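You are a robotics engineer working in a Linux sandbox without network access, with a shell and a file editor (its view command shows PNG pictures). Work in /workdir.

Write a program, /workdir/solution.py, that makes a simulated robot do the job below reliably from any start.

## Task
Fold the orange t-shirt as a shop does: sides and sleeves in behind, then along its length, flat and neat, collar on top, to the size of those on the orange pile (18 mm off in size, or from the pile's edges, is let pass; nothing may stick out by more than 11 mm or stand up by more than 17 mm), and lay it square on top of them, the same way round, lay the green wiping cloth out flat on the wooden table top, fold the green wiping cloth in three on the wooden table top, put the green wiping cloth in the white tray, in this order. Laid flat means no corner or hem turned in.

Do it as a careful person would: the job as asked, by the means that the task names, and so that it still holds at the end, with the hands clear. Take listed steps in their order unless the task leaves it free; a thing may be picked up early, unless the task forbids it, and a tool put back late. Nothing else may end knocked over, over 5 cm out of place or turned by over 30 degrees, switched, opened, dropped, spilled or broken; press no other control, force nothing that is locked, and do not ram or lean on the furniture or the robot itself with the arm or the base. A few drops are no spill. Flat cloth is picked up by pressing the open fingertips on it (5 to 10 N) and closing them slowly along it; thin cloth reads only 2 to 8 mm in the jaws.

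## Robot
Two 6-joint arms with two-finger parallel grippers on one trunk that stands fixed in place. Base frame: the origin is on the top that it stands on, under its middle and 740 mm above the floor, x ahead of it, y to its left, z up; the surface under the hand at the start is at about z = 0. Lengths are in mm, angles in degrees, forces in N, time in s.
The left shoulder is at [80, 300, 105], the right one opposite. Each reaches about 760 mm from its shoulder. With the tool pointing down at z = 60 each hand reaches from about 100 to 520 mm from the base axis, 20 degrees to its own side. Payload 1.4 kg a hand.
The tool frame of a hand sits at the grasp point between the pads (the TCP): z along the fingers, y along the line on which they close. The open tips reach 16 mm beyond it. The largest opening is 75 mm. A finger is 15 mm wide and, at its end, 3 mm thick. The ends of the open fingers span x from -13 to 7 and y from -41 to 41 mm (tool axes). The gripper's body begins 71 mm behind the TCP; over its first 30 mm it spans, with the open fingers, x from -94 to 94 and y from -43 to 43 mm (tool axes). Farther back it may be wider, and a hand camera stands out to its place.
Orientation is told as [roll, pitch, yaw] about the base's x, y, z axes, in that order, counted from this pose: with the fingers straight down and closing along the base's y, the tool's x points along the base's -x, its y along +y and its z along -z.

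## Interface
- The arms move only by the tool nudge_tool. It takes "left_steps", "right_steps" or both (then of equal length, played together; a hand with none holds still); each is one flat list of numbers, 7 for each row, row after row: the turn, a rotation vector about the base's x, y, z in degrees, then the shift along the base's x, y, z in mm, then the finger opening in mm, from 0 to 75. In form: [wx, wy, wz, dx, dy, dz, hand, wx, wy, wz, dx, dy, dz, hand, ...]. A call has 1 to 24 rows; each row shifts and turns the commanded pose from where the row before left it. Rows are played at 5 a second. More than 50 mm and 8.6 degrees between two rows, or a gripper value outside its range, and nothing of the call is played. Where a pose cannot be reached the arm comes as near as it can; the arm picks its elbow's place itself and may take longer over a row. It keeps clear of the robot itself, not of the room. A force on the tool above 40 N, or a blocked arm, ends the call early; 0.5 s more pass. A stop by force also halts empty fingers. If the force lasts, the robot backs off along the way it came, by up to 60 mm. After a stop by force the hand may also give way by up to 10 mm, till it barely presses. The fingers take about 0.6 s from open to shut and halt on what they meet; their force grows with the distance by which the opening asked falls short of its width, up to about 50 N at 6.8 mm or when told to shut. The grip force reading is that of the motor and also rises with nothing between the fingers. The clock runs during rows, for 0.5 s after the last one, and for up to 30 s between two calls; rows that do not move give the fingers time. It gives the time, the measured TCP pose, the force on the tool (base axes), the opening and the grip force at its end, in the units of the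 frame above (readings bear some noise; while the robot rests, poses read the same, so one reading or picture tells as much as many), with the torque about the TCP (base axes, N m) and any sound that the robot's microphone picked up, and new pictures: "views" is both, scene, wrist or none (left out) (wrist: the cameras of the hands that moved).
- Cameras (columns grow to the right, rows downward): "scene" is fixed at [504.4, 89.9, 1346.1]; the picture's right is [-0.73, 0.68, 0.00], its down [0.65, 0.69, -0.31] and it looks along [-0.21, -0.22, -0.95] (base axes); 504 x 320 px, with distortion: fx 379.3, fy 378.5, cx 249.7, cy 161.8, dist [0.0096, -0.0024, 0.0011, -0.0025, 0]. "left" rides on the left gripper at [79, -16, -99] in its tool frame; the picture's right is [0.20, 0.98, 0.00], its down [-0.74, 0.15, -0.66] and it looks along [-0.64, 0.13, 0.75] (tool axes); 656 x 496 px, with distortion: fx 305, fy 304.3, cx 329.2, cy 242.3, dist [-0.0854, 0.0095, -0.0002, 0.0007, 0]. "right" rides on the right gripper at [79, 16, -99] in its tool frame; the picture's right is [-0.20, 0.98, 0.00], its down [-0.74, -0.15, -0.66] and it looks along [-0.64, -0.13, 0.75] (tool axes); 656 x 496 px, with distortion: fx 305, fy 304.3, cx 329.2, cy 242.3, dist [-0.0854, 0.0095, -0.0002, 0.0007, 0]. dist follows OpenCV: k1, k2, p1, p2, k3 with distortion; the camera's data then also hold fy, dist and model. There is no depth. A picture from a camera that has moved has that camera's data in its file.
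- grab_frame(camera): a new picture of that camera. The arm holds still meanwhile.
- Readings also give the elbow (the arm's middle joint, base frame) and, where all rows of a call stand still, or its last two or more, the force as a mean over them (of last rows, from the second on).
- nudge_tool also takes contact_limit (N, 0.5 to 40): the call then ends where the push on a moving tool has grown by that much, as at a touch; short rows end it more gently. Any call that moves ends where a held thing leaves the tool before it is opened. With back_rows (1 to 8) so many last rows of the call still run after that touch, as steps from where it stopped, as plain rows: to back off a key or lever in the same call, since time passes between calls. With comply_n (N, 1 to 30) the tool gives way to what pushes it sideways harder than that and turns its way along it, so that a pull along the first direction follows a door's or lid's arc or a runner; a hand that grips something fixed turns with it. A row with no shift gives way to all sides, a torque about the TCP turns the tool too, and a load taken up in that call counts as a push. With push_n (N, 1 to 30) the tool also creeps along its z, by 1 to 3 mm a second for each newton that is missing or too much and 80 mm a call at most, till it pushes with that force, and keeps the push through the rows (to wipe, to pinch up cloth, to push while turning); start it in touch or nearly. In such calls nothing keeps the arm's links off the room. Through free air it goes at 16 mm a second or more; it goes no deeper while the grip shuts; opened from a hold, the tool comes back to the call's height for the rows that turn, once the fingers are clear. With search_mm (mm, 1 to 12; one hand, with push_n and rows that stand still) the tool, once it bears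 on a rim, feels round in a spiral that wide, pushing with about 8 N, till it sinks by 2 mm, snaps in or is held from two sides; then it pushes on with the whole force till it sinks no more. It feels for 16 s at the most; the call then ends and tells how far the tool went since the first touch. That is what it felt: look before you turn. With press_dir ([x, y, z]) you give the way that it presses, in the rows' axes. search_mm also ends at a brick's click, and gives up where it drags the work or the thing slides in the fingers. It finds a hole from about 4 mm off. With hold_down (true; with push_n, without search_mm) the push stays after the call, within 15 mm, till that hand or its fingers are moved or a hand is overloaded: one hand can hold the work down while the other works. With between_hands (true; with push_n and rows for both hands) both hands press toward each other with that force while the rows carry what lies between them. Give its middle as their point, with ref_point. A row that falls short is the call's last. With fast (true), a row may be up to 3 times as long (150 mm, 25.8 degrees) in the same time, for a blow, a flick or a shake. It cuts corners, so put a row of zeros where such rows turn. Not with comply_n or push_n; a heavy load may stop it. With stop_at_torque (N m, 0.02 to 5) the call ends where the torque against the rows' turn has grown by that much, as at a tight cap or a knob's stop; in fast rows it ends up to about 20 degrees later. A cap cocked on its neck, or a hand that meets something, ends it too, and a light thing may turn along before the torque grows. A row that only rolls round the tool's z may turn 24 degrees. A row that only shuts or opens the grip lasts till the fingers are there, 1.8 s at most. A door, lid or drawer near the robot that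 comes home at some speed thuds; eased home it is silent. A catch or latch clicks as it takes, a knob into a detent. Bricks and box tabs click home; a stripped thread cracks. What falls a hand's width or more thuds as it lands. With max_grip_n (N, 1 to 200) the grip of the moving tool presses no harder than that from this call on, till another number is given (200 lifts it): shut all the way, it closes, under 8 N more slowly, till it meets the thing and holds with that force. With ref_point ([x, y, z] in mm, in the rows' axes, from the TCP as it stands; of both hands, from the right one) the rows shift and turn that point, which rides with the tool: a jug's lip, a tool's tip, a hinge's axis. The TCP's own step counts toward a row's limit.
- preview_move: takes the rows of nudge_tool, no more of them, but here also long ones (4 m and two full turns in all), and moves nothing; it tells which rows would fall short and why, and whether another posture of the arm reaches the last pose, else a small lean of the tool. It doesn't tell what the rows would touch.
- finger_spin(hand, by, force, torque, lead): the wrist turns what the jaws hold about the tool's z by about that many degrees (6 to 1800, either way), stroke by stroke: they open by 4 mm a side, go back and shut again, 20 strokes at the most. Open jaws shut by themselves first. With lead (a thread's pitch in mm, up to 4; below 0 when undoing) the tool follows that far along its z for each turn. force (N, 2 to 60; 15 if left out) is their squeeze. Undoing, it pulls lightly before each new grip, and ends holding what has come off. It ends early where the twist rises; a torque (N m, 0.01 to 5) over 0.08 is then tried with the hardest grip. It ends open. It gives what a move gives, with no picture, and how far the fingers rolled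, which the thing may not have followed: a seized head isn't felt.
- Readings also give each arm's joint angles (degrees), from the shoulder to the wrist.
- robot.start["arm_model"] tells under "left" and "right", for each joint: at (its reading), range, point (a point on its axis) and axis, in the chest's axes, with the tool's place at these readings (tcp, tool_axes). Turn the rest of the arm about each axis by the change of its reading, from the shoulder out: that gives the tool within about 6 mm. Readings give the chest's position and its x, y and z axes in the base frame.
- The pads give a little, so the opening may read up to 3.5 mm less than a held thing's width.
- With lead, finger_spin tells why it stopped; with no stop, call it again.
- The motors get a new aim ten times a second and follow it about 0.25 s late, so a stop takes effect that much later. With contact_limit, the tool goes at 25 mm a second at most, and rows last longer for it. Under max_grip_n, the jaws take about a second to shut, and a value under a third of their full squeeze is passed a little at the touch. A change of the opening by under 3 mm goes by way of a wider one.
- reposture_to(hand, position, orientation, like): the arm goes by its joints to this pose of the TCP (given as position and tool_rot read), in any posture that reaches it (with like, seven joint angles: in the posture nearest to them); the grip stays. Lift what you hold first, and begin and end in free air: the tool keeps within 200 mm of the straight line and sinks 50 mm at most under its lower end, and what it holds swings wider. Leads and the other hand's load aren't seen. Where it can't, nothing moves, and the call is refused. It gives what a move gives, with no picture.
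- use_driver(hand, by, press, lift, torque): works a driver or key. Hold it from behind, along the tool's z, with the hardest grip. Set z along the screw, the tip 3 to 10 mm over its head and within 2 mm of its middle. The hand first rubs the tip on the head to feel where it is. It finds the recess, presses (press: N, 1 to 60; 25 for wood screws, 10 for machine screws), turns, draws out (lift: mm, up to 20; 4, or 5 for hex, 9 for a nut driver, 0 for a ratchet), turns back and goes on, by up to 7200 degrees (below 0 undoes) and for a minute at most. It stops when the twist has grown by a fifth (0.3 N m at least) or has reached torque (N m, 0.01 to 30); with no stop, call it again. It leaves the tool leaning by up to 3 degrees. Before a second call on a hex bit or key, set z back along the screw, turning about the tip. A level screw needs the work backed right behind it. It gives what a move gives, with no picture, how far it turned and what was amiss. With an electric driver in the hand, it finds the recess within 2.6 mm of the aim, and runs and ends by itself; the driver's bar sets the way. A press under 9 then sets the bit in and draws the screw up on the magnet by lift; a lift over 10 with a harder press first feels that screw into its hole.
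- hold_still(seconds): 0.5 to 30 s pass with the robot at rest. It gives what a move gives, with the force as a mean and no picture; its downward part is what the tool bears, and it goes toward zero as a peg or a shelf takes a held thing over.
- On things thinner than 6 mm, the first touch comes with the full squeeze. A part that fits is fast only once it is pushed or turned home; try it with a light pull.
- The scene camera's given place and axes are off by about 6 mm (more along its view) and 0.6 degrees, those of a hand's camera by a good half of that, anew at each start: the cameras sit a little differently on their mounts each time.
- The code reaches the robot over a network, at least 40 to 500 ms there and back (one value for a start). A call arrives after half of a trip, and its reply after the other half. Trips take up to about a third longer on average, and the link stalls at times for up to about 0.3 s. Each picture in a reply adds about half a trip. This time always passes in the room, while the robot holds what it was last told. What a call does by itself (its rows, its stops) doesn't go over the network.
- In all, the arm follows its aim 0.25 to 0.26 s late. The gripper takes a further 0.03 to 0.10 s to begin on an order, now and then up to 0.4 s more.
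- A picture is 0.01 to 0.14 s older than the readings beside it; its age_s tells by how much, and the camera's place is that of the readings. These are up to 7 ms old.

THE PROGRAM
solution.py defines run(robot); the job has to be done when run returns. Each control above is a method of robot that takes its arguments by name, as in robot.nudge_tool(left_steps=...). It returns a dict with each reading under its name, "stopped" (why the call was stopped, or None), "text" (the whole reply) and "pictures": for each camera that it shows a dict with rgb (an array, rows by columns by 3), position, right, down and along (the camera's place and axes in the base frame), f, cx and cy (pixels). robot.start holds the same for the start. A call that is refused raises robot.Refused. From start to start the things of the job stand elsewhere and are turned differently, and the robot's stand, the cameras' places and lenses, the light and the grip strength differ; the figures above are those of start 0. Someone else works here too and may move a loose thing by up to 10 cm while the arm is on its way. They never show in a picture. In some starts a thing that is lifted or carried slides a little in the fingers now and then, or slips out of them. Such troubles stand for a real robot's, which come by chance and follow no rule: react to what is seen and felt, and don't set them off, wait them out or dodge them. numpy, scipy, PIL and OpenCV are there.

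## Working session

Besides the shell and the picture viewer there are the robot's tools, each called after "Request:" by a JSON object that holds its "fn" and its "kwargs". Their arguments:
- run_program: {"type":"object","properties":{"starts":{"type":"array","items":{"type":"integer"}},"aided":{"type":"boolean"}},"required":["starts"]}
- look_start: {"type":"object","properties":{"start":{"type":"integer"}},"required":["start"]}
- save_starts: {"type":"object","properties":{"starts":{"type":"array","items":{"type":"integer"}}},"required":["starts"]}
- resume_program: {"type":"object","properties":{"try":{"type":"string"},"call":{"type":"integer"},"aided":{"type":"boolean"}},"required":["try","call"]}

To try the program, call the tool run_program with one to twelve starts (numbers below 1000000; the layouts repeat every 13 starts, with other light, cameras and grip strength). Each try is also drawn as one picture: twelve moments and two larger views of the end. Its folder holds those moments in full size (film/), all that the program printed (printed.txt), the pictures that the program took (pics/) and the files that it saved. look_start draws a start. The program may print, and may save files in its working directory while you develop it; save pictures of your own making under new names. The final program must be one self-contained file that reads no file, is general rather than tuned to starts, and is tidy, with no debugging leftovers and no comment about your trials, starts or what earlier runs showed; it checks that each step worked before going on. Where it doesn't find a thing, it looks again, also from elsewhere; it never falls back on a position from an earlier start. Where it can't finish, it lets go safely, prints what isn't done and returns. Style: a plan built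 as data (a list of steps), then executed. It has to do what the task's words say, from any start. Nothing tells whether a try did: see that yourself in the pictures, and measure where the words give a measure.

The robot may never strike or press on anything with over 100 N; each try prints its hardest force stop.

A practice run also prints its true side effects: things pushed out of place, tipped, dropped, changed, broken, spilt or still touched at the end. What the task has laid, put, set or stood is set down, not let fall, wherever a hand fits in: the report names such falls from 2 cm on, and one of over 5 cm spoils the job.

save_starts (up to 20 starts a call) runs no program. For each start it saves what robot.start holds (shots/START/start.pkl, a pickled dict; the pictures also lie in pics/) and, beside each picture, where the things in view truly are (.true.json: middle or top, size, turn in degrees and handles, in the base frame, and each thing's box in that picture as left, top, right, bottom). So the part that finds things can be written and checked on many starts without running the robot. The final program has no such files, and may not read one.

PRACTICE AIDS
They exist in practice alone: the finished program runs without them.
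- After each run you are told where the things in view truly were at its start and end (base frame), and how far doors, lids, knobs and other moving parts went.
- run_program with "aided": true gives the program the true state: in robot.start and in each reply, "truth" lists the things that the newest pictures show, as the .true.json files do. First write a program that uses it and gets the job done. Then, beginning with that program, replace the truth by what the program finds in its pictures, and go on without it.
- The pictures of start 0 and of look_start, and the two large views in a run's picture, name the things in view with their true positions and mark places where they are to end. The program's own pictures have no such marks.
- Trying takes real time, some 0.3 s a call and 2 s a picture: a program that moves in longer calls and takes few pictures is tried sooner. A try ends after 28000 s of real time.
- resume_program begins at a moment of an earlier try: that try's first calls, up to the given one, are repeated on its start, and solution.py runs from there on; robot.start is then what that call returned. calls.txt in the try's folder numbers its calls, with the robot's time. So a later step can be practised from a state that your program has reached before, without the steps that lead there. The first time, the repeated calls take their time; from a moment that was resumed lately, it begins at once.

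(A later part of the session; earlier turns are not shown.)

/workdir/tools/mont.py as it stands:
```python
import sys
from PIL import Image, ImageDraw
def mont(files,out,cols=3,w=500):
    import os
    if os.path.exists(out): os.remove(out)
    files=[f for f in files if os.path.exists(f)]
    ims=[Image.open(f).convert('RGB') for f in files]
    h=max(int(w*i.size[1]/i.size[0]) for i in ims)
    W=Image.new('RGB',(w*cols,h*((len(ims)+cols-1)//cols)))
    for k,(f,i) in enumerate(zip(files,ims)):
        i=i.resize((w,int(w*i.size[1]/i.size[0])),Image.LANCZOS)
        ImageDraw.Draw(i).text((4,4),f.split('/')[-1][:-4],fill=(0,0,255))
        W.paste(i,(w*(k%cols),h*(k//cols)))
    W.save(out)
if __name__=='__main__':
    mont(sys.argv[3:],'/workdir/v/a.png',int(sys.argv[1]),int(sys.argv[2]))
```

View /workdir/v/a.png

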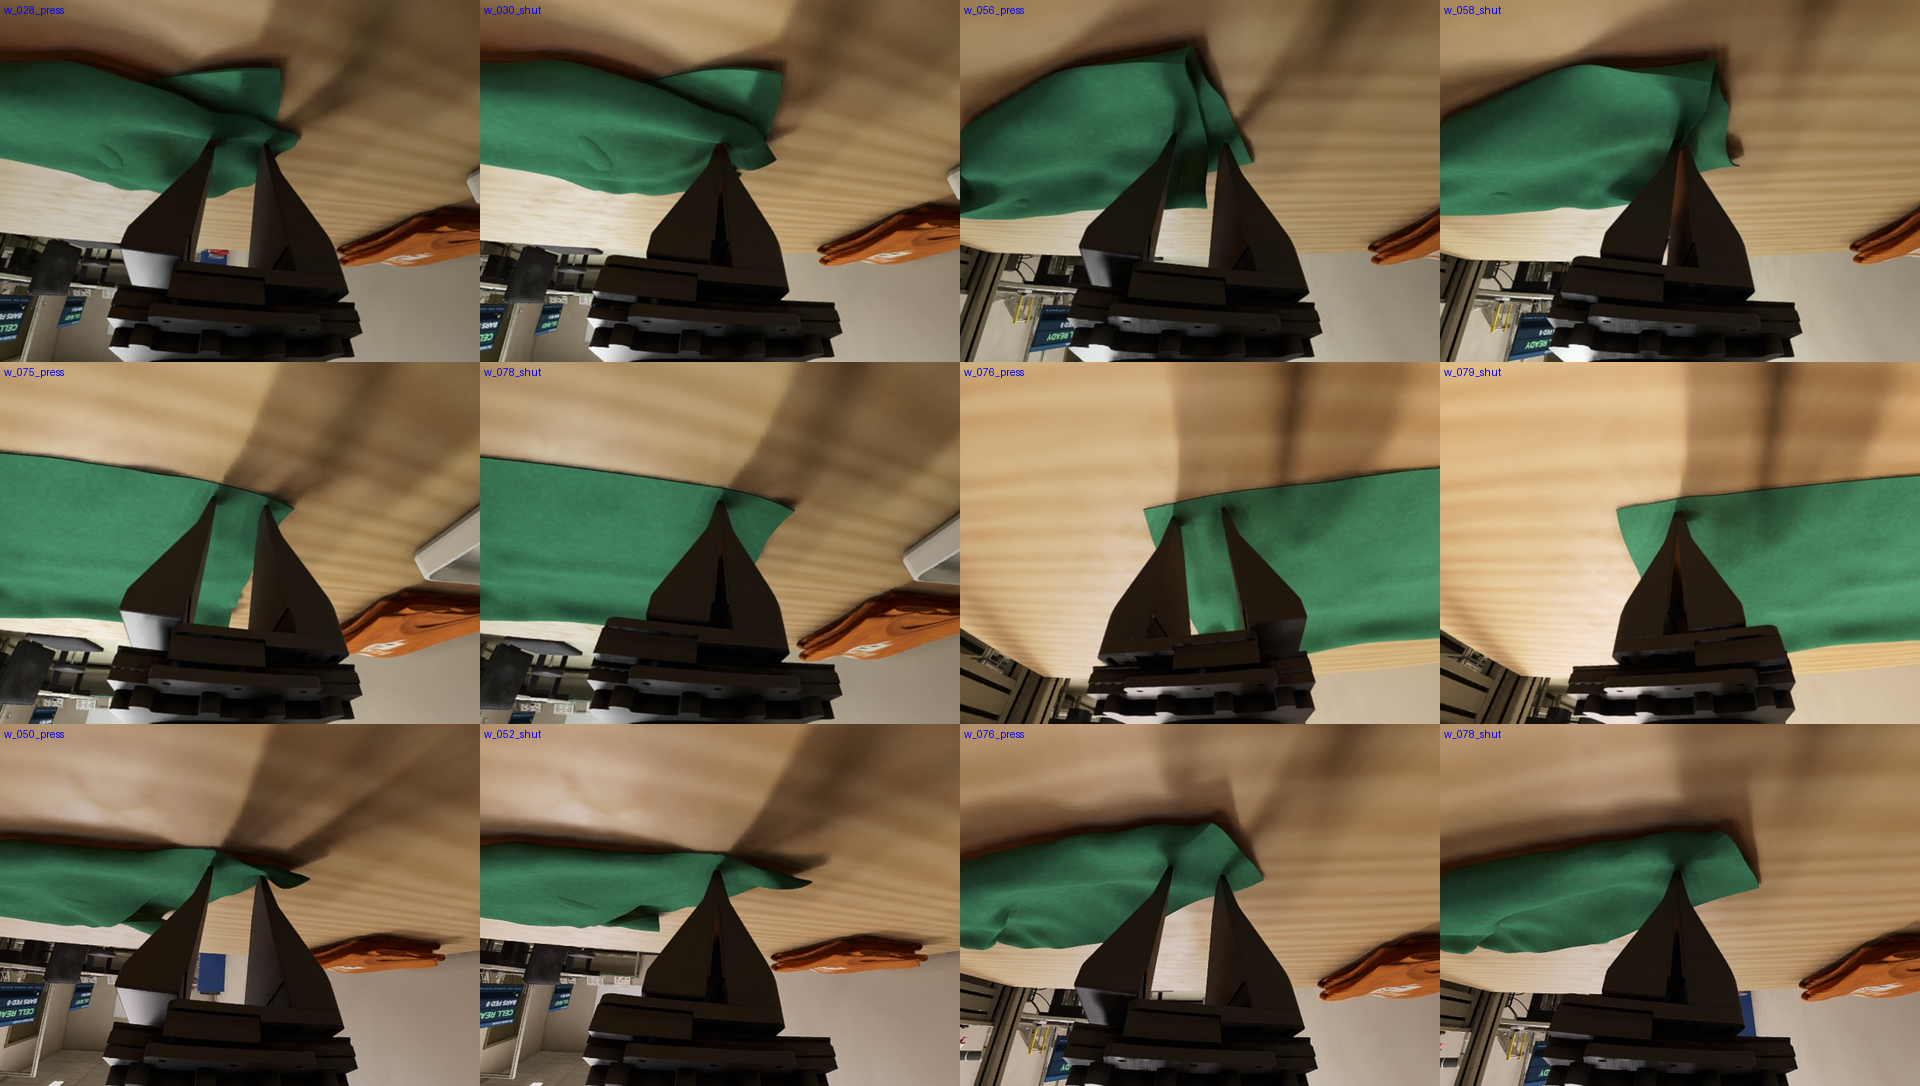

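```bash
cd /workdir; for s in 0 4 6 8 9 11; do echo == $s; grep  " press \| held \|SETBACK\|^edge\|STEP\|TRUTH" runs/014_start$s/log.txt | sed -e 's/err\[[^]]*\]//g; s/rot\[[^]]*\]//g; s/F\[[^]]*\]//g; s/own_corners.*lies_open/lo/' | awk '/TRUTH/{print "   lo",$NF;next}{print}' | cut -c1-130 | uniq ; done | grep -v "^edge" | head -150
```

```text
== 0
   lo 2.0]}
STEP lay_flat {'rounds': 5} call 8
   lo 0.28}
 14 press    t=24.5 |r [ 141.2 -590.5    4.9]    w45.7 
 18 held     t=27.8 |r [ 160.7 -586.1    8.2]    w2.9 
   lo 0.37}
SETBACK the cloth is not where it was seen
   lo 0.39}
 36 press    t=51.8 |r [ 296.5 -477.5    2.2]    w46.0 
 40 held     t=55.5 |r [ 285.1 -461.6    8. ]    w2.7 
   lo 0.37}
 49 press    t=67.4 |l [ 298.6 -180.9   17.7]    w27.5 
 53 held     t=70.1 |l [ 301.1 -187.7   19.3]    w0.0 
SETBACK the fingers shut on nothing
   lo 0.4}
 62 press    t=81.9 |r [ 350.7 -503.4    3.7]    w45.7 
 66 held     t=85.3 |r [ 339.8 -485.7    7.2]    w8.7 
   lo 0.37}
 75 press    t=97.5 |l [ 295.1 -163.3   15.5]    w27.9 
 79 held     t=100.2 |l [ 293.2 -173.7   16.3]    w0.0 
SETBACK the fingers shut on nothing
   lo 0.41}
 88 press    t=111.7 |r [ 306.8 -485.9    3.7]    w45.9 
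 92 held     t=115.5 |r [ 309.  -464.8    6.7]    w2.5 
   lo 0.45}
101 press    t=127.7 |l [ 257.9 -168.4   15.6]    w27.6 
105 held     t=130.6 |l [ 258.8 -178.2   19. ]    w0.2 
== 4
   lo 2.0]}
STEP lay_flat {'rounds': 5} call 8
   lo 0.27}
 14 press    t=25.7 |r [ 170.7 -587.3    9.2]    w46.2 
 18 held     t=29.6 |r [ 173.4 -603.5   13.7]    w3.9 
   lo 0.38}
 28 press    t=45.2 |r [ 383. -263.    1.]    w49.5 
 32 held     t=49.4 |r [ 372.4 -283.5    5.3]    w0.1 
SETBACK the fingers shut on nothing
   lo 0.42}
 41 press    t=62.1 |r [ 250.5 -298.9    2.3]    w45.5 
 45 held     t=66.0 |r [ 262.6 -315.     7.1]    w2.0 
   lo 0.38}
 55 press    t=81.5 |r [ 383.  -141.9    2.9]    w50.1 
 59 held     t=85.6 |r [ 383.5 -162.3    5.8]    w2.5 
   lo 0.39}
== 6
   lo 2.0]}
STEP lay_flat {'rounds': 5} call 8
   lo 0.3}
 14 press    t=26.0 |r [ 308.8 -610.4    4.1]    w46.3 
 18 held     t=30.0 |r [ 290.5 -607.1    6.3]    w2.8 
   lo 0.45}
 28 press    t=46.0 |r [ 403.9 -193.8    0.5]    w49.7 
 32 held     t=50.3 |r [ 395.2 -212.7    5. ]    w2.4 
   lo 0.6}
 41 press    t=63.3 |l [ 340.8 -109.     3.7]    w50.4 
 45 held     t=67.6 |l [ 340.3 -132.8   14.9]    w1.6 
   lo 0.53}
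 60 press    t=85.9 |l [430.8 -73.6   2. ]    w49.7 |r [ 280.1 -217.4    1.1]    w50.5 
 66 held     t=91.1 |l [412.7 -85.2   5.5]    w0.0 |r [ 297.7 -202.5    5.3]    w2.4 
== 8
   lo 2.0]}
STEP lay_flat {'rounds': 5} call 8
   lo 0.27}
 14 press    t=23.8 |r [  33.6 -610.     8.4]    w46.4 
 18 held     t=28.1 |r [  51.7 -612.7   13.2]    w1.7 
   lo 0.43}
 27 press    t=42.4 |l [ 316.7 -140.7   10.8]    w27.6 
 31 held     t=46.3 |l [ 320.3 -153.1   17.3]    w0.0 
SETBACK the fingers shut on nothing
   lo 0.44}
 42 press    t=63.1 |r [ 327.2 -456.5    1.3]    w46.3 
 46 held     t=67.3 |r [ 316.6 -436.5    5.9]    w1.9 
   lo 0.34}
 55 press    t=81.6 |l [ 282.9 -160.6   11. ]    w28.0 
 59 held     t=86.0 |l [ 280.7 -172.1   19.9]    w1.6 
   lo 0.86}
 74 press    t=105.1 |l [ 298.5 -105.3    7.1]    w27.8 |r [ 322.2 -405.8    1.1]    w28.4 
 80 held     t=110.2 |l [ 299.9 -117.7   13.1]    w0.0 |r [ 316.4 -392.3    4.9]    w0.1 
SETBACK the fingers shut on nothing
   lo 0.86}
 88 press    t=120.7 |l [299.2 -99.1   5.8]    w27.7 |r [ 317.7 -400.6    1.3]    w28.0 
 94 held     t=125.7 |l [ 300.  -112.4   13. ]    w0.0 |r [ 314.  -387.4    5.3]    w0.1 
SETBACK the fingers shut on nothing
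   lo 0.87}
102 press    t=136.4 |l [299.6 -93.9   6. ]    w28.2 |r [ 314.1 -393.5    1.4]    w27.8 
108 held     t=141.5 |l [ 299.9 -105.1   13.3]    w0.1 |r [ 309.6 -381.8    5.2]    w0.0 
SETBACK the fingers shut on nothing
SETBACK the green cloth does not lie flat
   lo 0.86}
STEP fold_third {'way': -1} call 111
   lo 0.86}
117 press    t=152.5 |l [314.3 -65.3   3.5]    w28.1 |r [ 322.9 -404.1    1.7]    w27.9 
123 held     t=158.0 |l [322.5 -63.9   5.5]    w0.1 |r [ 333.3 -401.7    7.7]    w0.0 stopped in row 1 (right hand): the held thin
SETBACK the fingers shut on nothing
STEP fold_third {'way': -1} call 124
   lo 0.91}
== 9
   lo 2.0]}
STEP lay_flat {'rounds': 5} call 8
   lo 0.27}
 14 press    t=21.1 |r [  42.5 -618.9    6.8]    w45.9 
 18 held     t=24.9 |r [  58.2 -609.6    9.5]    w0.1 
SETBACK the fingers shut on nothing
   lo 0.29}
 25 press    t=34.3 |r [  31.  -597.8    5.6]    w45.7 
 29 held     t=38.0 |r [  45.8 -587.3    8. ]    w1.7 
   lo 0.32}
SETBACK the cloth is not where it was seen
   lo 0.33}
 47 press    t=62.6 |r [ 342.7 -476.2    2.5]    w45.4 
 51 held     t=66.4 |r [ 342.3 -454.9    6.5]    w3.3 
   lo 0.33}
 61 press    t=81.3 |r [ 313.5 -159.     4.6]    w28.4 
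 65 held     t=84.4 |r [ 317.5 -168.7   10.2]    w0.2 
SETBACK the fingers shut on nothing
   lo 0.34}
 72 press    t=94.3 |r [ 331.3 -447.4    2.9]    w45.8 
 76 held     t=98.6 |r [ 328.  -428.1    8.1]    w2.5 
   lo 0.39}
== 11
   lo 2.0]}
STEP lay_flat {'rounds': 5} call 8
   lo 0.3}
 14 press    t=22.2 |r [ 130.7 -575.7    6.5]    w43.7 
 18 held     t=27.0 |r [ 149.5 -572.8    9.1]    w1.5 
   lo 0.42}
 27 press    t=41.3 |l [ 384.7 -112.1    7.3]    w43.8 
 31 held     t=46.3 |l [ 386.6 -132.1   18.1]    w3.1 
   lo 0.39}
 45 press    t=65.2 |r [ 549.8 -403.9    3.6]    w43.3 
 49 held     t=70.2 |r [ 548.5 -385.1   11.1]    w0.0 
SETBACK the fingers shut on nothing
   lo 0.4}
 56 press    t=80.5 |r [ 536.7 -407.8    3.3]    w44.0 
 60 held     t=85.0 |r [ 535.8 -388.3   12. ]    w2.9 
   lo 0.3}
 70 press    t=101.0 |r [ 281.1 -115.8    2.4]    w43.6 
 74 held     t=105.4 |r [ 289.4 -134.1    5.1]    w3.5 
   lo 0.41}
 84 press    t=121.0 |r [ 328.4 -128.1    2.7]    w44.0 
 88 held     t=125.3 |r [ 331.7 -142.5    5.4]    w1.9 
   lo 0.36}
 97 press    t=138.9 |l [377.4 -98.3   5.1]    w44.0 
101 held     t=143.4 |l [ 378.3 -117.9   12. ]    w1.5 
```

```bash
cd /workdir; ls runs/014_start4 runs/014_start6 runs/014_start11 runs/014_start9 | grep "^w_\|^top\|:" | tr '\n' ' '
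```

```text
runs/014_start11: top_002_s.png top_010_s.png top_023_s.png top_033_hang.png top_041_s.png top_052_s.png top_065_s.png top_079_s.png top_093_s.png w_015_press.png w_017_shut.png w_028_press.png w_030_shut.png w_034_hang.png w_035_hang.png w_037_laid.png w_038_laid.png w_046_press.png w_048_shut.png w_057_press.png w_059_shut.png w_071_press.png w_073_shut.png w_085_press.png w_087_shut.png w_098_press.png w_100_shut.png runs/014_start4: top_002_s.png top_010_s.png top_023_s.png top_035_s.png top_037_s.png top_050_s.png top_064_s.png w_015_press.png w_017_shut.png w_029_press.png w_031_shut.png w_042_press.png w_044_shut.png w_056_press.png w_058_shut.png runs/014_start6: top_002_s.png top_010_s.png top_023_s.png top_037_s.png top_047_hang.png top_055_s.png w_015_press.png w_017_shut.png w_029_press.png w_031_shut.png w_042_press.png w_044_shut.png w_048_hang.png w_049_hang.png w_051_laid.png w_052_laid.png w_061_press.png w_062_press.png w_064_shut.png w_065_shut.png runs/014_start9: top_002_s.png top_010_s.png top_021_s.png top_034_s.png top_041_s.png top_043_s.png top_056_s.png top_068_s.png top_081_s.png w_015_press.png w_017_shut.png w_026_press.png w_028_shut.png w_048_press.png w_050_shut.png w_062_press.png w_064_shut.png w_073_press.png w_075_shut.png 
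```

```bash
cd /workdir; R=runs/014_start; python tools/mont.py 6 330 ${R}4/w_029* ${R}4/w_031* ${R}6/w_061* ${R}6/w_064* ${R}6/w_062* ${R}6/w_065* ${R}9/w_015* ${R}9/w_017* ${R}11/w_046* ${R}11/w_048* ${R}11/w_028* ${R}11/w_030* ${R}6/w_029* ${R}6/w_031* ${R}6/w_042* ${R}6/w_044* ${R}4/w_056* ${R}4/w_058* ${R}11/w_071* ${R}11/w_073* ${R}11/w_085* ${R}11/w_087* ${R}11/w_098* ${R}11/w_100*; cp v/a.png v/b.png; cat tools/tops.py; python tools/tops.py 300 100,650,-620,60 ${R}4 ${R}6 ${R}11 ${R}8
```

```text
import sys,glob
from PIL import Image, ImageDraw
# usage: tops.py width x0,x1,y0,y1 run... ; one row per run
w=int(sys.argv[1]); x0,x1,y0,y1=map(float,sys.argv[2].split(','))
rows=[sorted(glob.glob(r if '*' in r else r+'/top_*.png')) for r in sys.argv[3:]]
box=[int(v/1.5) for v in (450-y1,760-x1,450-y0,760-x0)]
h=int(w*(box[3]-box[1])/(box[2]-box[0]))
W=Image.new('RGB',(w*max(map(len,rows)),h*len(rows)))
for i,r in enumerate(rows):
    for j,f in enumerate(r):
        im=Image.open(f).crop(box).resize((w,h),Image.LANCZOS)
        ImageDraw.Draw(im).text((3,3),f.split('/')[-2][4:]+' '+f.split('/')[-1][4:-4],fill=(0,0,255)); W.paste(im,(w*j,h*i))
W.save('/workdir/v/a.png')
```

View /workdir/v/b.png

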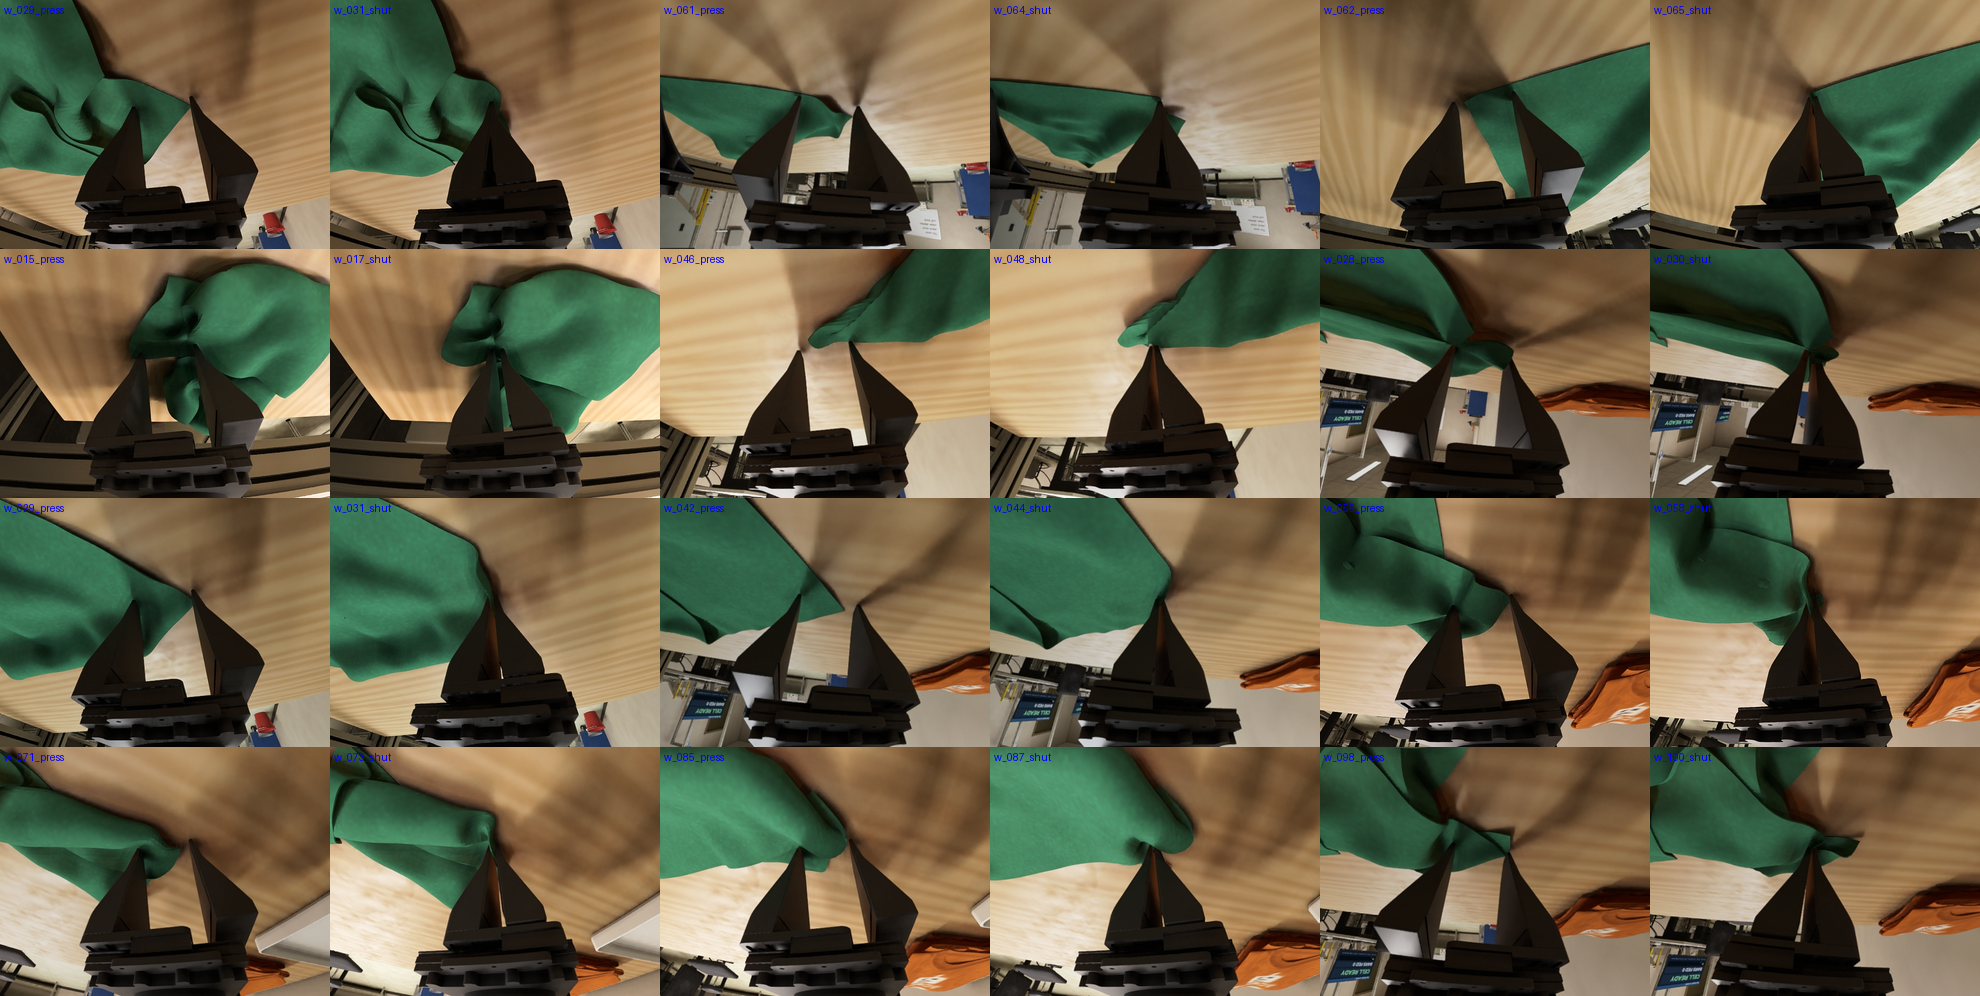

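View /workdir/v/a.png

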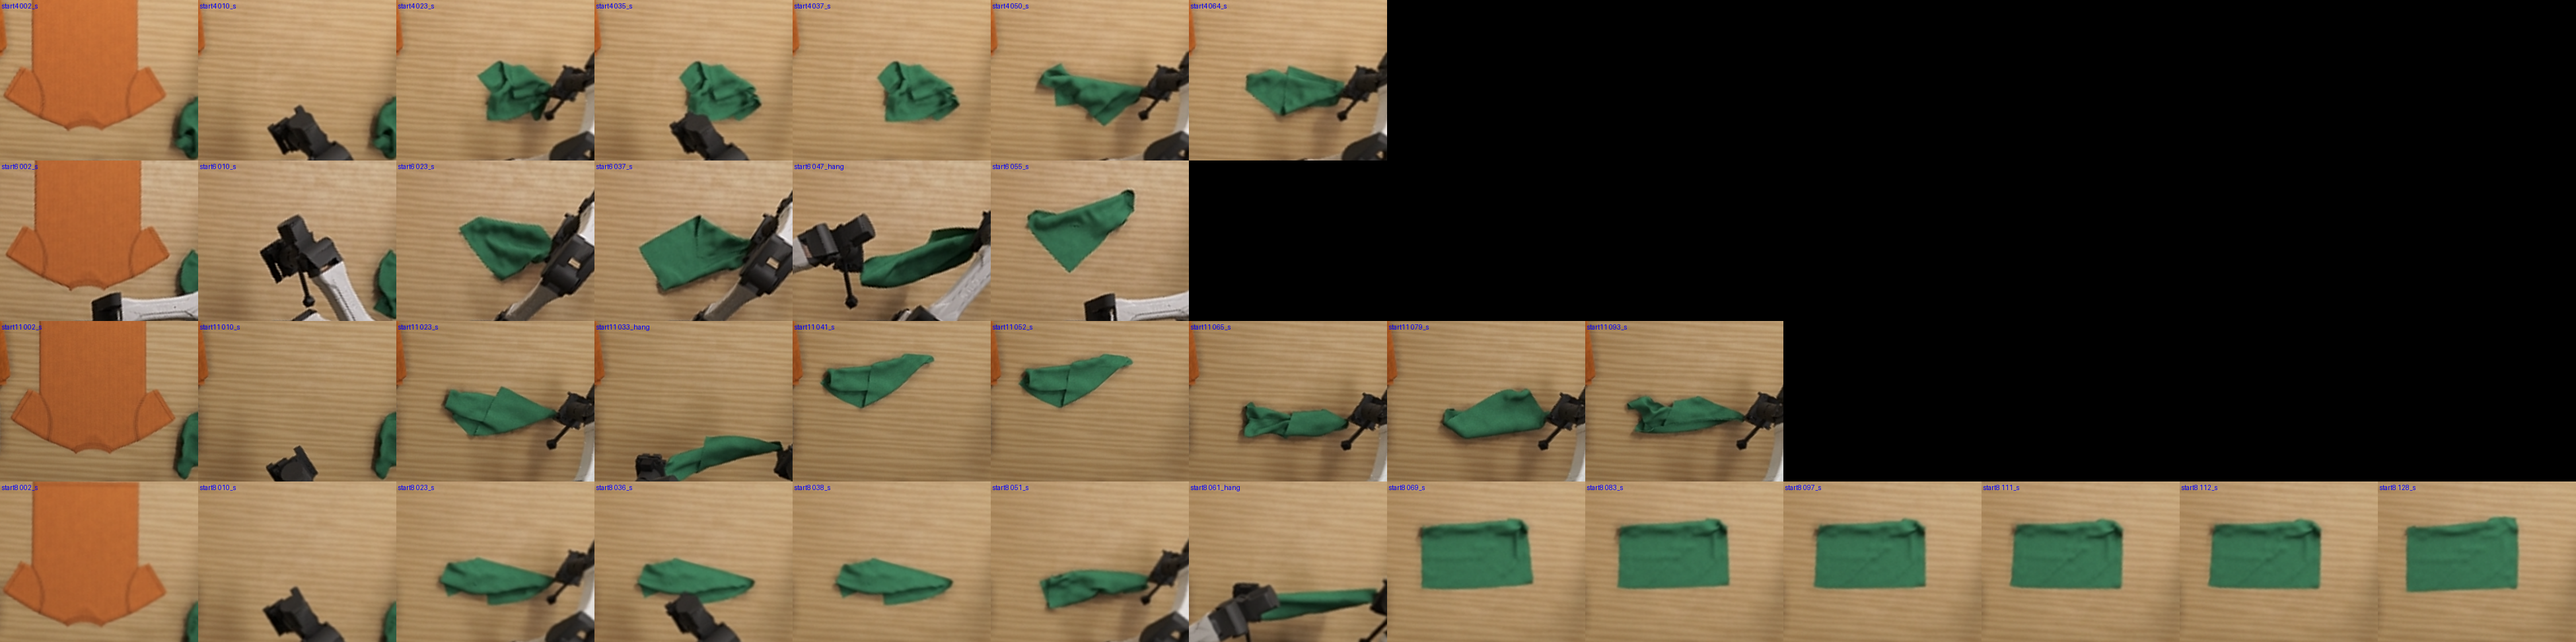

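```bash
cd /workdir; cat src/c_rig.py src/d_see.py
```

```text
# ------------------------------------------------------------------ motion

HULL = np.array([(x, y, z) for x in (-42, 16) for y in (-52, 0, 52) for z in (-71, -101)]
                + [(x, y, z) for x in (60, 96) for y in (-36, 0, 36) for z in (-82, -120)], float)


class Pose:
    def __init__(self, tip, tool, opening=None):
        self.tip, self.tool, self.opening = np.array(tip, float), np.array(tool, float), opening

    @property
    def tcp(self):
        return self.tip - self.tool @ TIP

    def shifted(self, by, opening=None):
        return Pose(self.tip + by, self.tool, self.opening if opening is None else opening)

    def toward(self, other, share):
        spin = Rotation.from_rotvec(turn_between(self.tool, other.tool) * share, degrees=True).as_matrix()
        return Pose(self.tip + (other.tip - self.tip) * share, spin @ self.tool,
                    self.opening + (other.opening - self.opening) * share)


class Offsets:
    """How far the scene camera's map lies from each hand's readings, learnt from the hand cameras.

    A Gaussian process: both hands share the scene camera's error, and each adds its own.
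    """

    MIDDLE = np.array([400.0, -200.0])

    def __init__(self):
        self.samples = []

    def add(self, side, xy, shift):
        self.samples.append((side, np.array(xy), np.array(shift)))

    def covariance(self, side_a, a, side_b, b):
        linear = 0.018 ** 2 * ((a - self.MIDDLE) @ (b - self.MIDDLE))
        own = 5 ** 2 + linear + 3 ** 2 * math.exp(-np.sum((a - b) ** 2) / (2 * 150 ** 2))
        return 12 ** 2 + linear + (side_a == side_b) * own

    def at(self, side, xy):
        """The shift from reading to map there, and how unsure it is."""
        if not self.samples:
            return np.zeros(2), 18.0
        xy = np.array(xy[:2], float)
        known = np.array([[self.covariance(*a[:2], *b[:2]) for b in self.samples] for a in self.samples])
        link = np.array([self.covariance(side, xy, *a[:2]) for a in self.samples])
        weights = np.linalg.solve(known + 9 * np.eye(len(link)), link)
        doubt = max(self.covariance(side, xy, side, xy) - weights @ link, 0)
        return weights @ np.array([a[2] for a in self.samples]), math.sqrt(doubt + 25)

    def to_arm(self, side, xy):
        return np.array(xy[:2]) - self.at(side, xy)[0]


PARKED = {"left": 0.0, "right": -85.0}


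class Rig:
    """Both arms: keeps the commanded poses and turns paths into rows."""

    def __init__(self, robot):
        self.robot, self.reply = robot, dict(robot.start)
        self.arms = {side: Arm(side, robot.start) for side in SIDES}
        self.aim = {side: self.read(side) for side in SIDES}
        self.adrift = set()
        self.offsets = Offsets()
        self.obstacles = {}

    def read(self, side):
        tool = Rotation.from_euler("xyz", self.reply[side + "_tool_rot"], degrees=True).as_matrix() @ FINGERS_DOWN
        tip = np.array(self.reply[side + "_position"]) + tool @ TIP
        return Pose(tip, tool, float(np.clip(self.reply[side + "_grip_width"], 0, 75)))

    def rows_along(self, paths, speed, grip_speed):
        """One pose a row for each hand; the hands pass their waypoints together."""
        def between(starts, goals, shift, spin, opening):
            count = max(max(np.linalg.norm(goal.tcp - starts[side].tcp) / shift, abs(goal.opening - starts[side].opening) / opening,
                            np.linalg.norm(turn_between(starts[side].tool, goal.tool)) / spin, 1) for side, goal in goals.items())
            count = math.ceil(count - 1e-6)
            return [{side: starts[side].toward(goal, (n + 1) / count) for side, goal in goals.items()} for n in range(count)]

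        last = {side: self.aim[side] for side in paths}
        rows = [last]
        for k in range(max(map(len, paths.values()))):
            goals = {side: path[min(k, len(path) - 1)] for side, path in paths.items()}
            goals = {side: Pose(goal.tip, goal.tool, last[side].opening if goal.opening is None else goal.opening)
                     for side, goal in goals.items()}
            for row in between(last, goals, min(speed / 5, 120), np.clip(speed / 25, 8, 20), grip_speed / 5):
                reached = {side: Pose(*self.arms[side].nearest(pose.tip, pose.tool), pose.opening) for side, pose in row.items()}
                rows += between(rows[-1], reached, 145, 25, 80)
            last = goals
        return {side: [row[side] for row in rows[1:]] for side in paths}

    def move(self, paths, speed=200.0, grip_speed=150.0, **options):
        """Plays the waypoints of one hand or both. Tells why it stopped early, else None."""
        rows = self.rows_along(paths, speed, grip_speed)
        count = len(next(iter(rows.values())))
        for first in range(0, count, 24):
            steps = {}
            for side in rows:
                poses = [self.aim[side]] + rows[side][first:first + 24]
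                steps[side + "_steps"] = [[*turn_between(a.tool, b.tool), *(b.tcp - a.tcp), min(max(b.opening, 0), 75)]
                                          for a, b in zip(poses, poses[1:])]
                self.aim[side] = poses[-1]
            table = np.vstack(list(steps.values()))
            extra = dict(options)
            if np.linalg.norm(table[:, :3], axis=1).max() > 8.5 or np.linalg.norm(table[:, 3:6], axis=1).max() > 49.5:
                extra["fast"] = True
            self.reply = self.robot.nudge_tool(**{k: [float(v) for row in t for v in row] for k, t in steps.items()}, **extra)
            short = [line for line in self.reply["text"].splitlines() if "out of reach" in line]
            if self.reply["stopped"] or short:
                for side in rows:
                    here = self.read(side)
                    self.aim[side] = Pose(here.tip, here.tool, self.aim[side].opening)
                self.adrift |= set(rows)
                return self.reply["stopped"] or short[0]
        return None

    def pose(self, side, xy, z, heading=None, opening=None, lean=0.0, roll=0.0):
        """A pose with the fingers as steep as the arm allows, but leaning by at least `lean`."""
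        arm, tip = self.arms[side], at_height(xy, z)
        heading = arm.outward(tip) if heading is None else heading
        return Pose(tip, tool_axes(heading, arm.easy_lean(tip, heading, roll, lean), roll), opening)

    def headroom(self, side, pose):
        """How far the gripper's body and camera are above the table and the obstacles, which are blocks with their heights."""
        hull = pose.tcp + HULL @ pose.tool.T
        xy, floor = hull[:, :2] + self.offsets.at(side, pose.tip)[0], np.zeros(len(hull))
        for block, top in self.obstacles.items():
            gap = (np.abs(block.frame.local(xy)) - [block.length / 2, block.width / 2]).max(axis=1)
            floor = np.maximum(floor, top - 2.5 * np.maximum(gap - 6, 0))
        return (hull[:, 2] - floor).min()

    def tilted(self, side, xy, z, tool, opening=None):
        """A pose with the given axes, tilted as far as its reach demands and raised as far as obstacles do."""
        tip = at_height(xy, z)
        pose = Pose(tip, self.arms[side].eased(tip, tool), opening)
        return pose.shifted(max(14 - self.headroom(side, pose), 0) * UP)

    def contact(self, side, xy):
        """What the tip's height reads when it touches the table; the arm sags as it stretches."""
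        return 2 + 6 * (np.linalg.norm(np.asarray(xy)[:2] - self.arms[side].base[:2]) / 600) ** 2

    def pressing(self, side, pose, newtons):
        return Pose(*self.arms[side].pushing(pose.tip, pose.tool, -newtons * UP), pose.opening)

    def by_joints(self, side, start, goal, count):
        """Waypoints from one pose to another, straight in the joints, which keeps them within reach."""
        arm = self.arms[side]
        q0, q1 = arm.solve(start.tip, start.tool)[0], arm.solve(goal.tip, goal.tool)[0]
        return [Pose(*arm.frames(q0 + (q1 - q0) * (k + 1) / count)[2:], goal.opening) for k in range(count)]

    def travel(self, goals, **options):
        """Free moves from poses above the work to others."""
        count = 1
        for side, goal in goals.items():
            arm, start = self.arms[side], self.aim[side]
            swing = np.abs(arm.solve(goal.tip, goal.tool)[0] - arm.solve(start.tip, start.tool)[0]).max()
            count = max(count, math.ceil(np.linalg.norm(goal.tip - start.tip) / 80), math.ceil(swing / 16))
        paths = {side: self.by_joints(side, self.aim[side], goal, count) for side, goal in goals.items()}
        return self.move(paths, speed=600, grip_speed=400, **options)

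    def park(self, headings=PARKED):
        """Draws the arms back from the table's middle, out of the scene camera's way."""
        goals = {side: self.pose(side, self.arms[side].base[:2] + 200 * along(heading), 200) for side, heading in headings.items()}
        goals = {side: goal for side, goal in goals.items() if np.linalg.norm(goal.tip - self.aim[side].tip) > 1}
        if goals:
            self.travel(goals)
        for side in self.adrift & set(goals):
            goal = goals[side]
            joints = np.insert(self.arms[side].solve(goal.tip, goal.tool)[0], 2, 0.0)
            angles = Rotation.from_matrix(goal.tool @ FINGERS_DOWN).as_euler("xyz", degrees=True)
            self.reply = self.robot.reposture_to(hand=side, position=goal.tcp.tolist(), orientation=angles.tolist(),
                                                 like=joints.tolist())
            self.aim[side] = Pose(goal.tip, goal.tool, self.aim[side].opening)
            self.adrift.discard(side)

    def skeleton(self, side, pose):
        """Points along an arm's middle line, and on to its hand camera."""
        arm = self.arms[side]
        joints = arm.frames(arm.solve(pose.tip, pose.tool)[0])[0]
        chain = [*joints[1:5], pose.tip - 70 * pose.tool[:, 2], pose.tcp + pose.tool @ [70, 0, -100]]
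        return np.vstack([np.linspace(a, b, 6) for a, b in zip(chain, chain[1:])])

    def look(self, name):
        picture = Picture(self.robot.grab_frame(camera=name)["pictures"][name])
        if name in SIDES:
            picture.hide_gripper(self.read(name))
        else:
            for side in SIDES:
                picture.hide_arm(self.skeleton(side, self.read(side)))
        return picture


# ------------------------------------------------------------------ seeing

TABLE = Grid((-80, 820), (-820, 480), 2.0)
CLOTH_Z = 3.0
FINGER = [(x, y, z) for z, xs, ys in ((16, (4, -10), (0, 3)), (-55, (16, -42), (0, 26)), (-72, (16, -42), (0, 26)))
          for x in xs for y in ys]
GRIPPER_BODY = [(x, y, z) for x in (-40, 15) for y in (-52, 52) for z in (-72, -100)]


class Picture(Camera):
    """A camera's picture with its colours sorted: a score above zero means cloth of that colour."""

    def __init__(self, picture):
        super().__init__(picture)
        smooth = cv2.GaussianBlur(self.rgb.astype(np.float32), (0, 0), 0.6)
        logs = np.log(smooth + 6)
        self.bright = smooth.max(axis=2)
        self.red, self.yellow = logs[..., 0] - logs[..., 1], logs[..., 1] - logs[..., 2]
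        warm = self.red[(self.bright > 70) & (self.yellow > 0.2) & (self.red > 0.05)]
        split = 0.38
        for _ in range(4):
            low, high = warm[warm < split], warm[warm >= split]
            if min(len(low), len(high)) > 500:
                split = float(np.clip((np.median(low) + np.median(high)) / 2, 0.32, 0.44))
        self.score = {"orange": np.minimum(self.red - split, self.yellow - 0.25), "green": -0.2 - self.red}
        self.wood = (self.red > -0.2) & (self.red < split) & (self.yellow > 0.1) & (self.bright > 55)
        tone = np.median((self.red + self.yellow)[self.wood & (self.yellow > 0.22)]) if self.wood.any() else 0.5
        self.score["white"] = np.minimum(np.minimum(0.6 * tone - self.red - self.yellow, self.red + 0.2), self.bright / 80 - 1)
        self.hidden = np.zeros(self.wood.shape, np.uint8)

    def hide_gripper(self, pose):
        """Marks what the fingers and the gripper's body cover in a hand camera's picture."""
        parts = [[(x, sign * (pose.opening / 2 + y), z) for x, y, z in FINGER] for sign in (1, -1)] + [GRIPPER_BODY]
        for part in parts:
            pixels = self.project(pose.tcp + np.array(part) @ pose.tool.T)
            cv2.fillConvexPoly(self.hidden, cv2.convexHull(pixels[pixels[:, 0] > -5000].astype(np.int32)), 1)
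        self.hidden = cv2.dilate(self.hidden, disc(14))

    def hide_arm(self, skeleton):
        radii = 55 * self.focal[0] / np.linalg.norm(skeleton - self.position, axis=1)
        for pixel, radius in zip(self.project(skeleton), radii):
            cv2.circle(self.hidden, (int(pixel[0]), int(pixel[1])), int(radius), 1, -1)

    def mapped(self, mask, level):
        """A mask of the picture on the table map, without what the robot hides."""
        return TABLE.draw(self, (mask & (self.hidden == 0)).astype(np.uint8), level, cv2.INTER_NEAREST) > 0

    def patches(self, colour, level, least_area):
        """The areas of that colour on the table map, largest first."""
        mask = (TABLE.draw(self, self.score[colour], level) > 0).astype(np.uint8)
        labels, _ = ndimage.label(cv2.morphologyEx(mask, cv2.MORPH_OPEN, disc(1)))
        areas = np.bincount(labels.ravel())[1:] * TABLE.cell ** 2
        return [Patch(labels == k + 1, colour, level) for k in np.argsort(-areas) if areas[k] >= least_area]

    def edge_pixels(self, colour):
        """Pixels where cloth of that colour borders on bare wood."""
        cloth = cv2.morphologyEx((self.score[colour] > 0).astype(np.uint8), cv2.MORPH_OPEN, disc(2))
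        wood = cv2.morphologyEx((self.wood & (cloth == 0)).astype(np.uint8), cv2.MORPH_OPEN, disc(2))
        dark = cv2.dilate((self.bright < 40).astype(np.uint8), disc(5))
        rim = (cloth > cv2.erode(cloth, disc(1))) & (cv2.dilate(wood, disc(3)) > 0) & (dark == 0) & (self.hidden == 0)
        rows, cols = np.nonzero(rim)
        return np.column_stack([cols, rows]).astype(float)


def disc(radius):
    return cv2.getStructuringElement(cv2.MORPH_ELLIPSE, (2 * radius + 1, 2 * radius + 1))


class Patch:
    """A connected area on the table map."""

    pose = doubt = np.zeros(0)

    def __init__(self, mask, colour, level, grid=TABLE):
        self.mask, self.colour, self.level, self.grid = ndimage.binary_fill_holes(mask), colour, level, grid
        rows, cols = np.nonzero(self.mask)
        self.points = grid.to_base(np.column_stack([cols, rows]))
        self.area = len(rows) * grid.cell ** 2
        self.centre = self.points.mean(axis=0)
        inside = self.mask.astype(np.uint8)
        contour = max(cv2.findContours(inside, cv2.RETR_EXTERNAL, cv2.CHAIN_APPROX_NONE)[0], key=len)
        self.outline = grid.to_base(contour[:, 0])
        inner, outer = (cv2.distanceTransform(m, cv2.DIST_L2, cv2.DIST_MASK_PRECISE) for m in (inside, 1 - inside))
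        self.field = cv2.GaussianBlur(np.where(self.mask, 0.5 - inner, outer - 0.5).astype(float), (0, 0), 1.0) * grid.cell

    def distance(self, xy, eye=None, pose=None):
        """How far points lie outside the patch; below zero inside."""
        cells = self.grid.to_cells(np.reshape(xy, (-1, 2)))
        return ndimage.map_coordinates(self.field, [cells[:, 1], cells[:, 0]], order=1, mode="nearest")


class Frame:
    """A place and a heading on the table: u runs along the heading, v to its left."""

    def __init__(self, origin, heading):
        self.origin, self.heading = np.array(origin, float), wrap(heading)
        self.axes = np.array([along(heading), along(heading + 90)])

    def local(self, xy):
        return (np.asarray(xy) - self.origin) @ self.axes.T

    def place(self, u, v):
        return self.origin + np.array([u, v]) @ self.axes


def fit_line(points):
    """Offset and slope of v over u through the points, heeding outliers little."""
    u, v = np.asarray(points, float).T
    weights = np.ones(len(u))
    for _ in range(6):
        slope, offset = np.polyfit(u, v, 1, w=weights)
        weights = 1 / np.sqrt(1 + ((v - offset - slope * u) / 3) ** 2)
    return offset, slope


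def box_frame(patch, heading):
    """The middle and axis of a roughly oblong patch, within 45 degrees of `heading`, its length and its width."""
    centre, _, angle = cv2.minAreaRect(patch.outline.astype(np.float32))
    frame = Frame(centre, heading + wrap(angle - heading, 90))
    for _ in range(2):
        local = frame.local(patch.outline)
        low, high = local[:, 0].min(), local[:, 0].max()
        inset = min(35, (high - low) / 4)
        sides = local[(local[:, 0] > low + inset) & (local[:, 0] < high - inset)]
        left, right = fit_line(sides[sides[:, 1] > 0]), fit_line(sides[sides[:, 1] < 0])
        frame = Frame(frame.place((low + high) / 2, (left[0] + right[0]) / 2),
                      frame.heading + math.degrees((left[1] + right[1]) / 2))
    return frame, np.ptp(frame.local(patch.outline)[:, 0]), left[0] - right[0]


class Block:
    """An upright prism on the table whose outline is known and whose pose (x, y, heading) is sought."""

    doubt = np.array([25.0, 25.0, 8.0])

    def __init__(self, colour, half_outline, foot, level):
        half = np.array(half_outline, float)
        self.colour, self.foot, self.level = colour, foot, level
        self.shape, self.pose = np.vstack([half, half[::-1] * [1, -1]]), None
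        self.length, self.width = np.ptp(self.shape, axis=0)

    @property
    def frame(self):
        return Frame(self.pose[:2], self.pose[2])

    def distance(self, xy, eye, pose):
        """How far points on the top's level lie outside the prism as it looks from the eye."""
        frame = Frame(pose[:2], pose[2])
        eye_xy = frame.local(eye[:2])
        foot = eye_xy + (self.shape - eye_xy) * (eye[2] - self.level) / (eye[2] - self.foot)
        sides = spatial.ConvexHull(np.vstack([self.shape, foot])).equations
        return (frame.local(xy) @ sides[:, :2].T + sides[:, 2]).max(axis=1)

    def search(self, inside, outside, headings):
        """Takes the pose that best agrees with two masks of the table map; gives the share of it that was seen."""
        evidence = (inside.astype(np.float32) - outside)[::2, ::2]
        reach = int(np.linalg.norm(self.shape, axis=1).max() / (2 * TABLE.cell)) + 10
        best = -math.inf
        for heading in headings:
            cells = reach - (self.shape @ Frame((0, 0), heading).axes)[:, ::-1] / (2 * TABLE.cell)
            body = cv2.fillPoly(np.zeros((2 * reach + 1,) * 2, np.uint8), [np.round(cells).astype(np.int32)], 1)
            ring = cv2.dilate(body, disc(4)) - body
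            votes = cv2.filter2D(evidence, -1, body - 0.5 * ring.astype(np.float32), borderType=cv2.BORDER_CONSTANT)
            row, col = np.unravel_index(np.argmax(votes), votes.shape)
            if votes[row, col] / body.sum() > best:
                best, self.pose = votes[row, col] / body.sum(), np.array([*TABLE.to_base([2 * col, 2 * row]), heading])
        return best


class Sighting:
    """The edges of one colour in a picture, as rays from a camera whose pose is only roughly known.

    Its error is a shift and a turn about `pivot`. The shift takes a hand's readings to the map.
    """

    def __init__(self, picture, colour, pivot=None, shift=(0, 0), spread=0.0, sag=0.0):
        pixels = picture.edge_pixels(colour)
        self.rays = picture.rays(pixels) if len(pixels) else np.zeros((0, 3))
        self.position, self.spread, self.fit = picture.position, spread, 0.0
        self.pivot = picture.position if pivot is None else pivot
        self.error = np.array([*shift, -sag, 0, 0, 0], float)
        self.doubt = np.full(6, 1e-3) if pivot is None else np.array([spread, spread, 2.0, 0.7, 0.7, 2.0])

    @property
    def shift(self):
        return self.error[:2]

    def cast(self, level, error=None, chosen=slice(None)):
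        """Where the rays meet a level, and the eye that they come from."""
        error = self.error if error is None else error
        spin = Rotation.from_rotvec(error[3:], degrees=True).as_matrix()
        eye, rays = self.pivot + error[:3] + spin @ (self.position - self.pivot), self.rays[chosen] @ spin.T
        return (eye + rays * ((level - eye[2]) / np.minimum(rays[:, 2:], -0.05)))[:, :2], eye


def align(thing, sightings):
    """Fits sightings to a patch or a block; a block's pose is fitted with them. Sets each one's share that fits."""
    parts = []
    for sighting in sightings:
        points, eye = sighting.cast(thing.level)
        if len(points) >= 30:
            by_hand = sighting.spread > 0
            far = np.linalg.norm(points - sighting.pivot[:2], axis=1) * by_hand
            gate = 25 + 1.5 * sighting.spread + 0.1 * far
            chosen = np.nonzero((far < 260) & (np.abs(thing.distance(points, eye, thing.pose)) < gate))[0]
            if len(chosen) >= 30:
                chosen = chosen[::max(1, len(chosen) // 300)]
                parts.append((sighting, chosen, 1.5 + far[chosen] / 100 + 1.5 * (not by_hand)))
    if not parts:
        return

    def gaps(values, k):
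        sighting, chosen, noise = parts[k]
        return thing.distance(*sighting.cast(thing.level, values[6 * k:6 * k + 6], chosen), values[6 * len(parts):]) / noise

    def misfit(values, reach):
        every = [gaps(values, k) for k in range(len(parts))]
        softened = [math.sqrt(40 / len(e)) * np.sign(e) * reach * np.sqrt(np.log1p((e / reach) ** 2)) for e in every]
        return np.concatenate(softened + [(values - prior) / doubt])

    values = prior = np.concatenate([part[0].error for part in parts] + [thing.pose])
    doubt = np.concatenate([part[0].doubt for part in parts] + [thing.doubt])
    for reach in (8.0, 3.0, 1.5):
        values = optimize.least_squares(misfit, values, x_scale=doubt, max_nfev=20, args=(reach,)).x
    for k, (sighting, _, _) in enumerate(parts):
        sighting.error, sighting.fit = values[6 * k:6 * k + 6], float(np.mean(np.abs(gaps(values, k)) < 2))
    thing.pose = values[6 * len(parts):]


def shirt_frame(patch):
    """The mirror axis of a spread shirt, from the top of its shoulders toward its hem, and its misfit."""
    outline = patch.outline[::3]

    def misfit(v):
        frame = Frame(patch.centre + v[1] * along(v[0] + 90), v[0])
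        return patch.distance(frame.origin + (frame.local(outline) * [1, -1]) @ frame.axes)

    start = min(np.arange(0, 180, 3.0), key=lambda heading: np.abs(misfit([heading, 0])).mean())
    fit = optimize.least_squares(misfit, [start, 0.0], loss="soft_l1", f_scale=3).x
    frame = Frame(patch.centre + fit[1] * along(fit[0] + 90), fit[0])
    local = frame.local(patch.outline)
    if local[np.argmax(np.abs(local[:, 1])), 0] > 0:
        frame = Frame(frame.origin, frame.heading + 180)
    top = frame.local(patch.outline)[:, 0].min()
    return Frame(frame.place(top, 0), frame.heading), float(np.abs(misfit(fit)).mean())


def cuff_of(patch, frame, sign):
    """The outer tip and the lower corner of the sleeve on the side `sign` of the frame."""
    local = frame.local(patch.outline) * [1, sign]
    length = local[:, 0].max()
    body = np.median(local[(local[:, 0] > 0.6 * length) & (local[:, 0] < 0.9 * length) & (local[:, 1] > 0), 1])
    sleeve = local[local[:, 1] > body + 20]
    tip, corner = sleeve[np.argmax(sleeve[:, 1])], sleeve[np.argmax(sleeve @ [1, 0.4])]
    return frame.place(*(tip * [1, sign])), frame.place(*(corner * [1, sign]))
```

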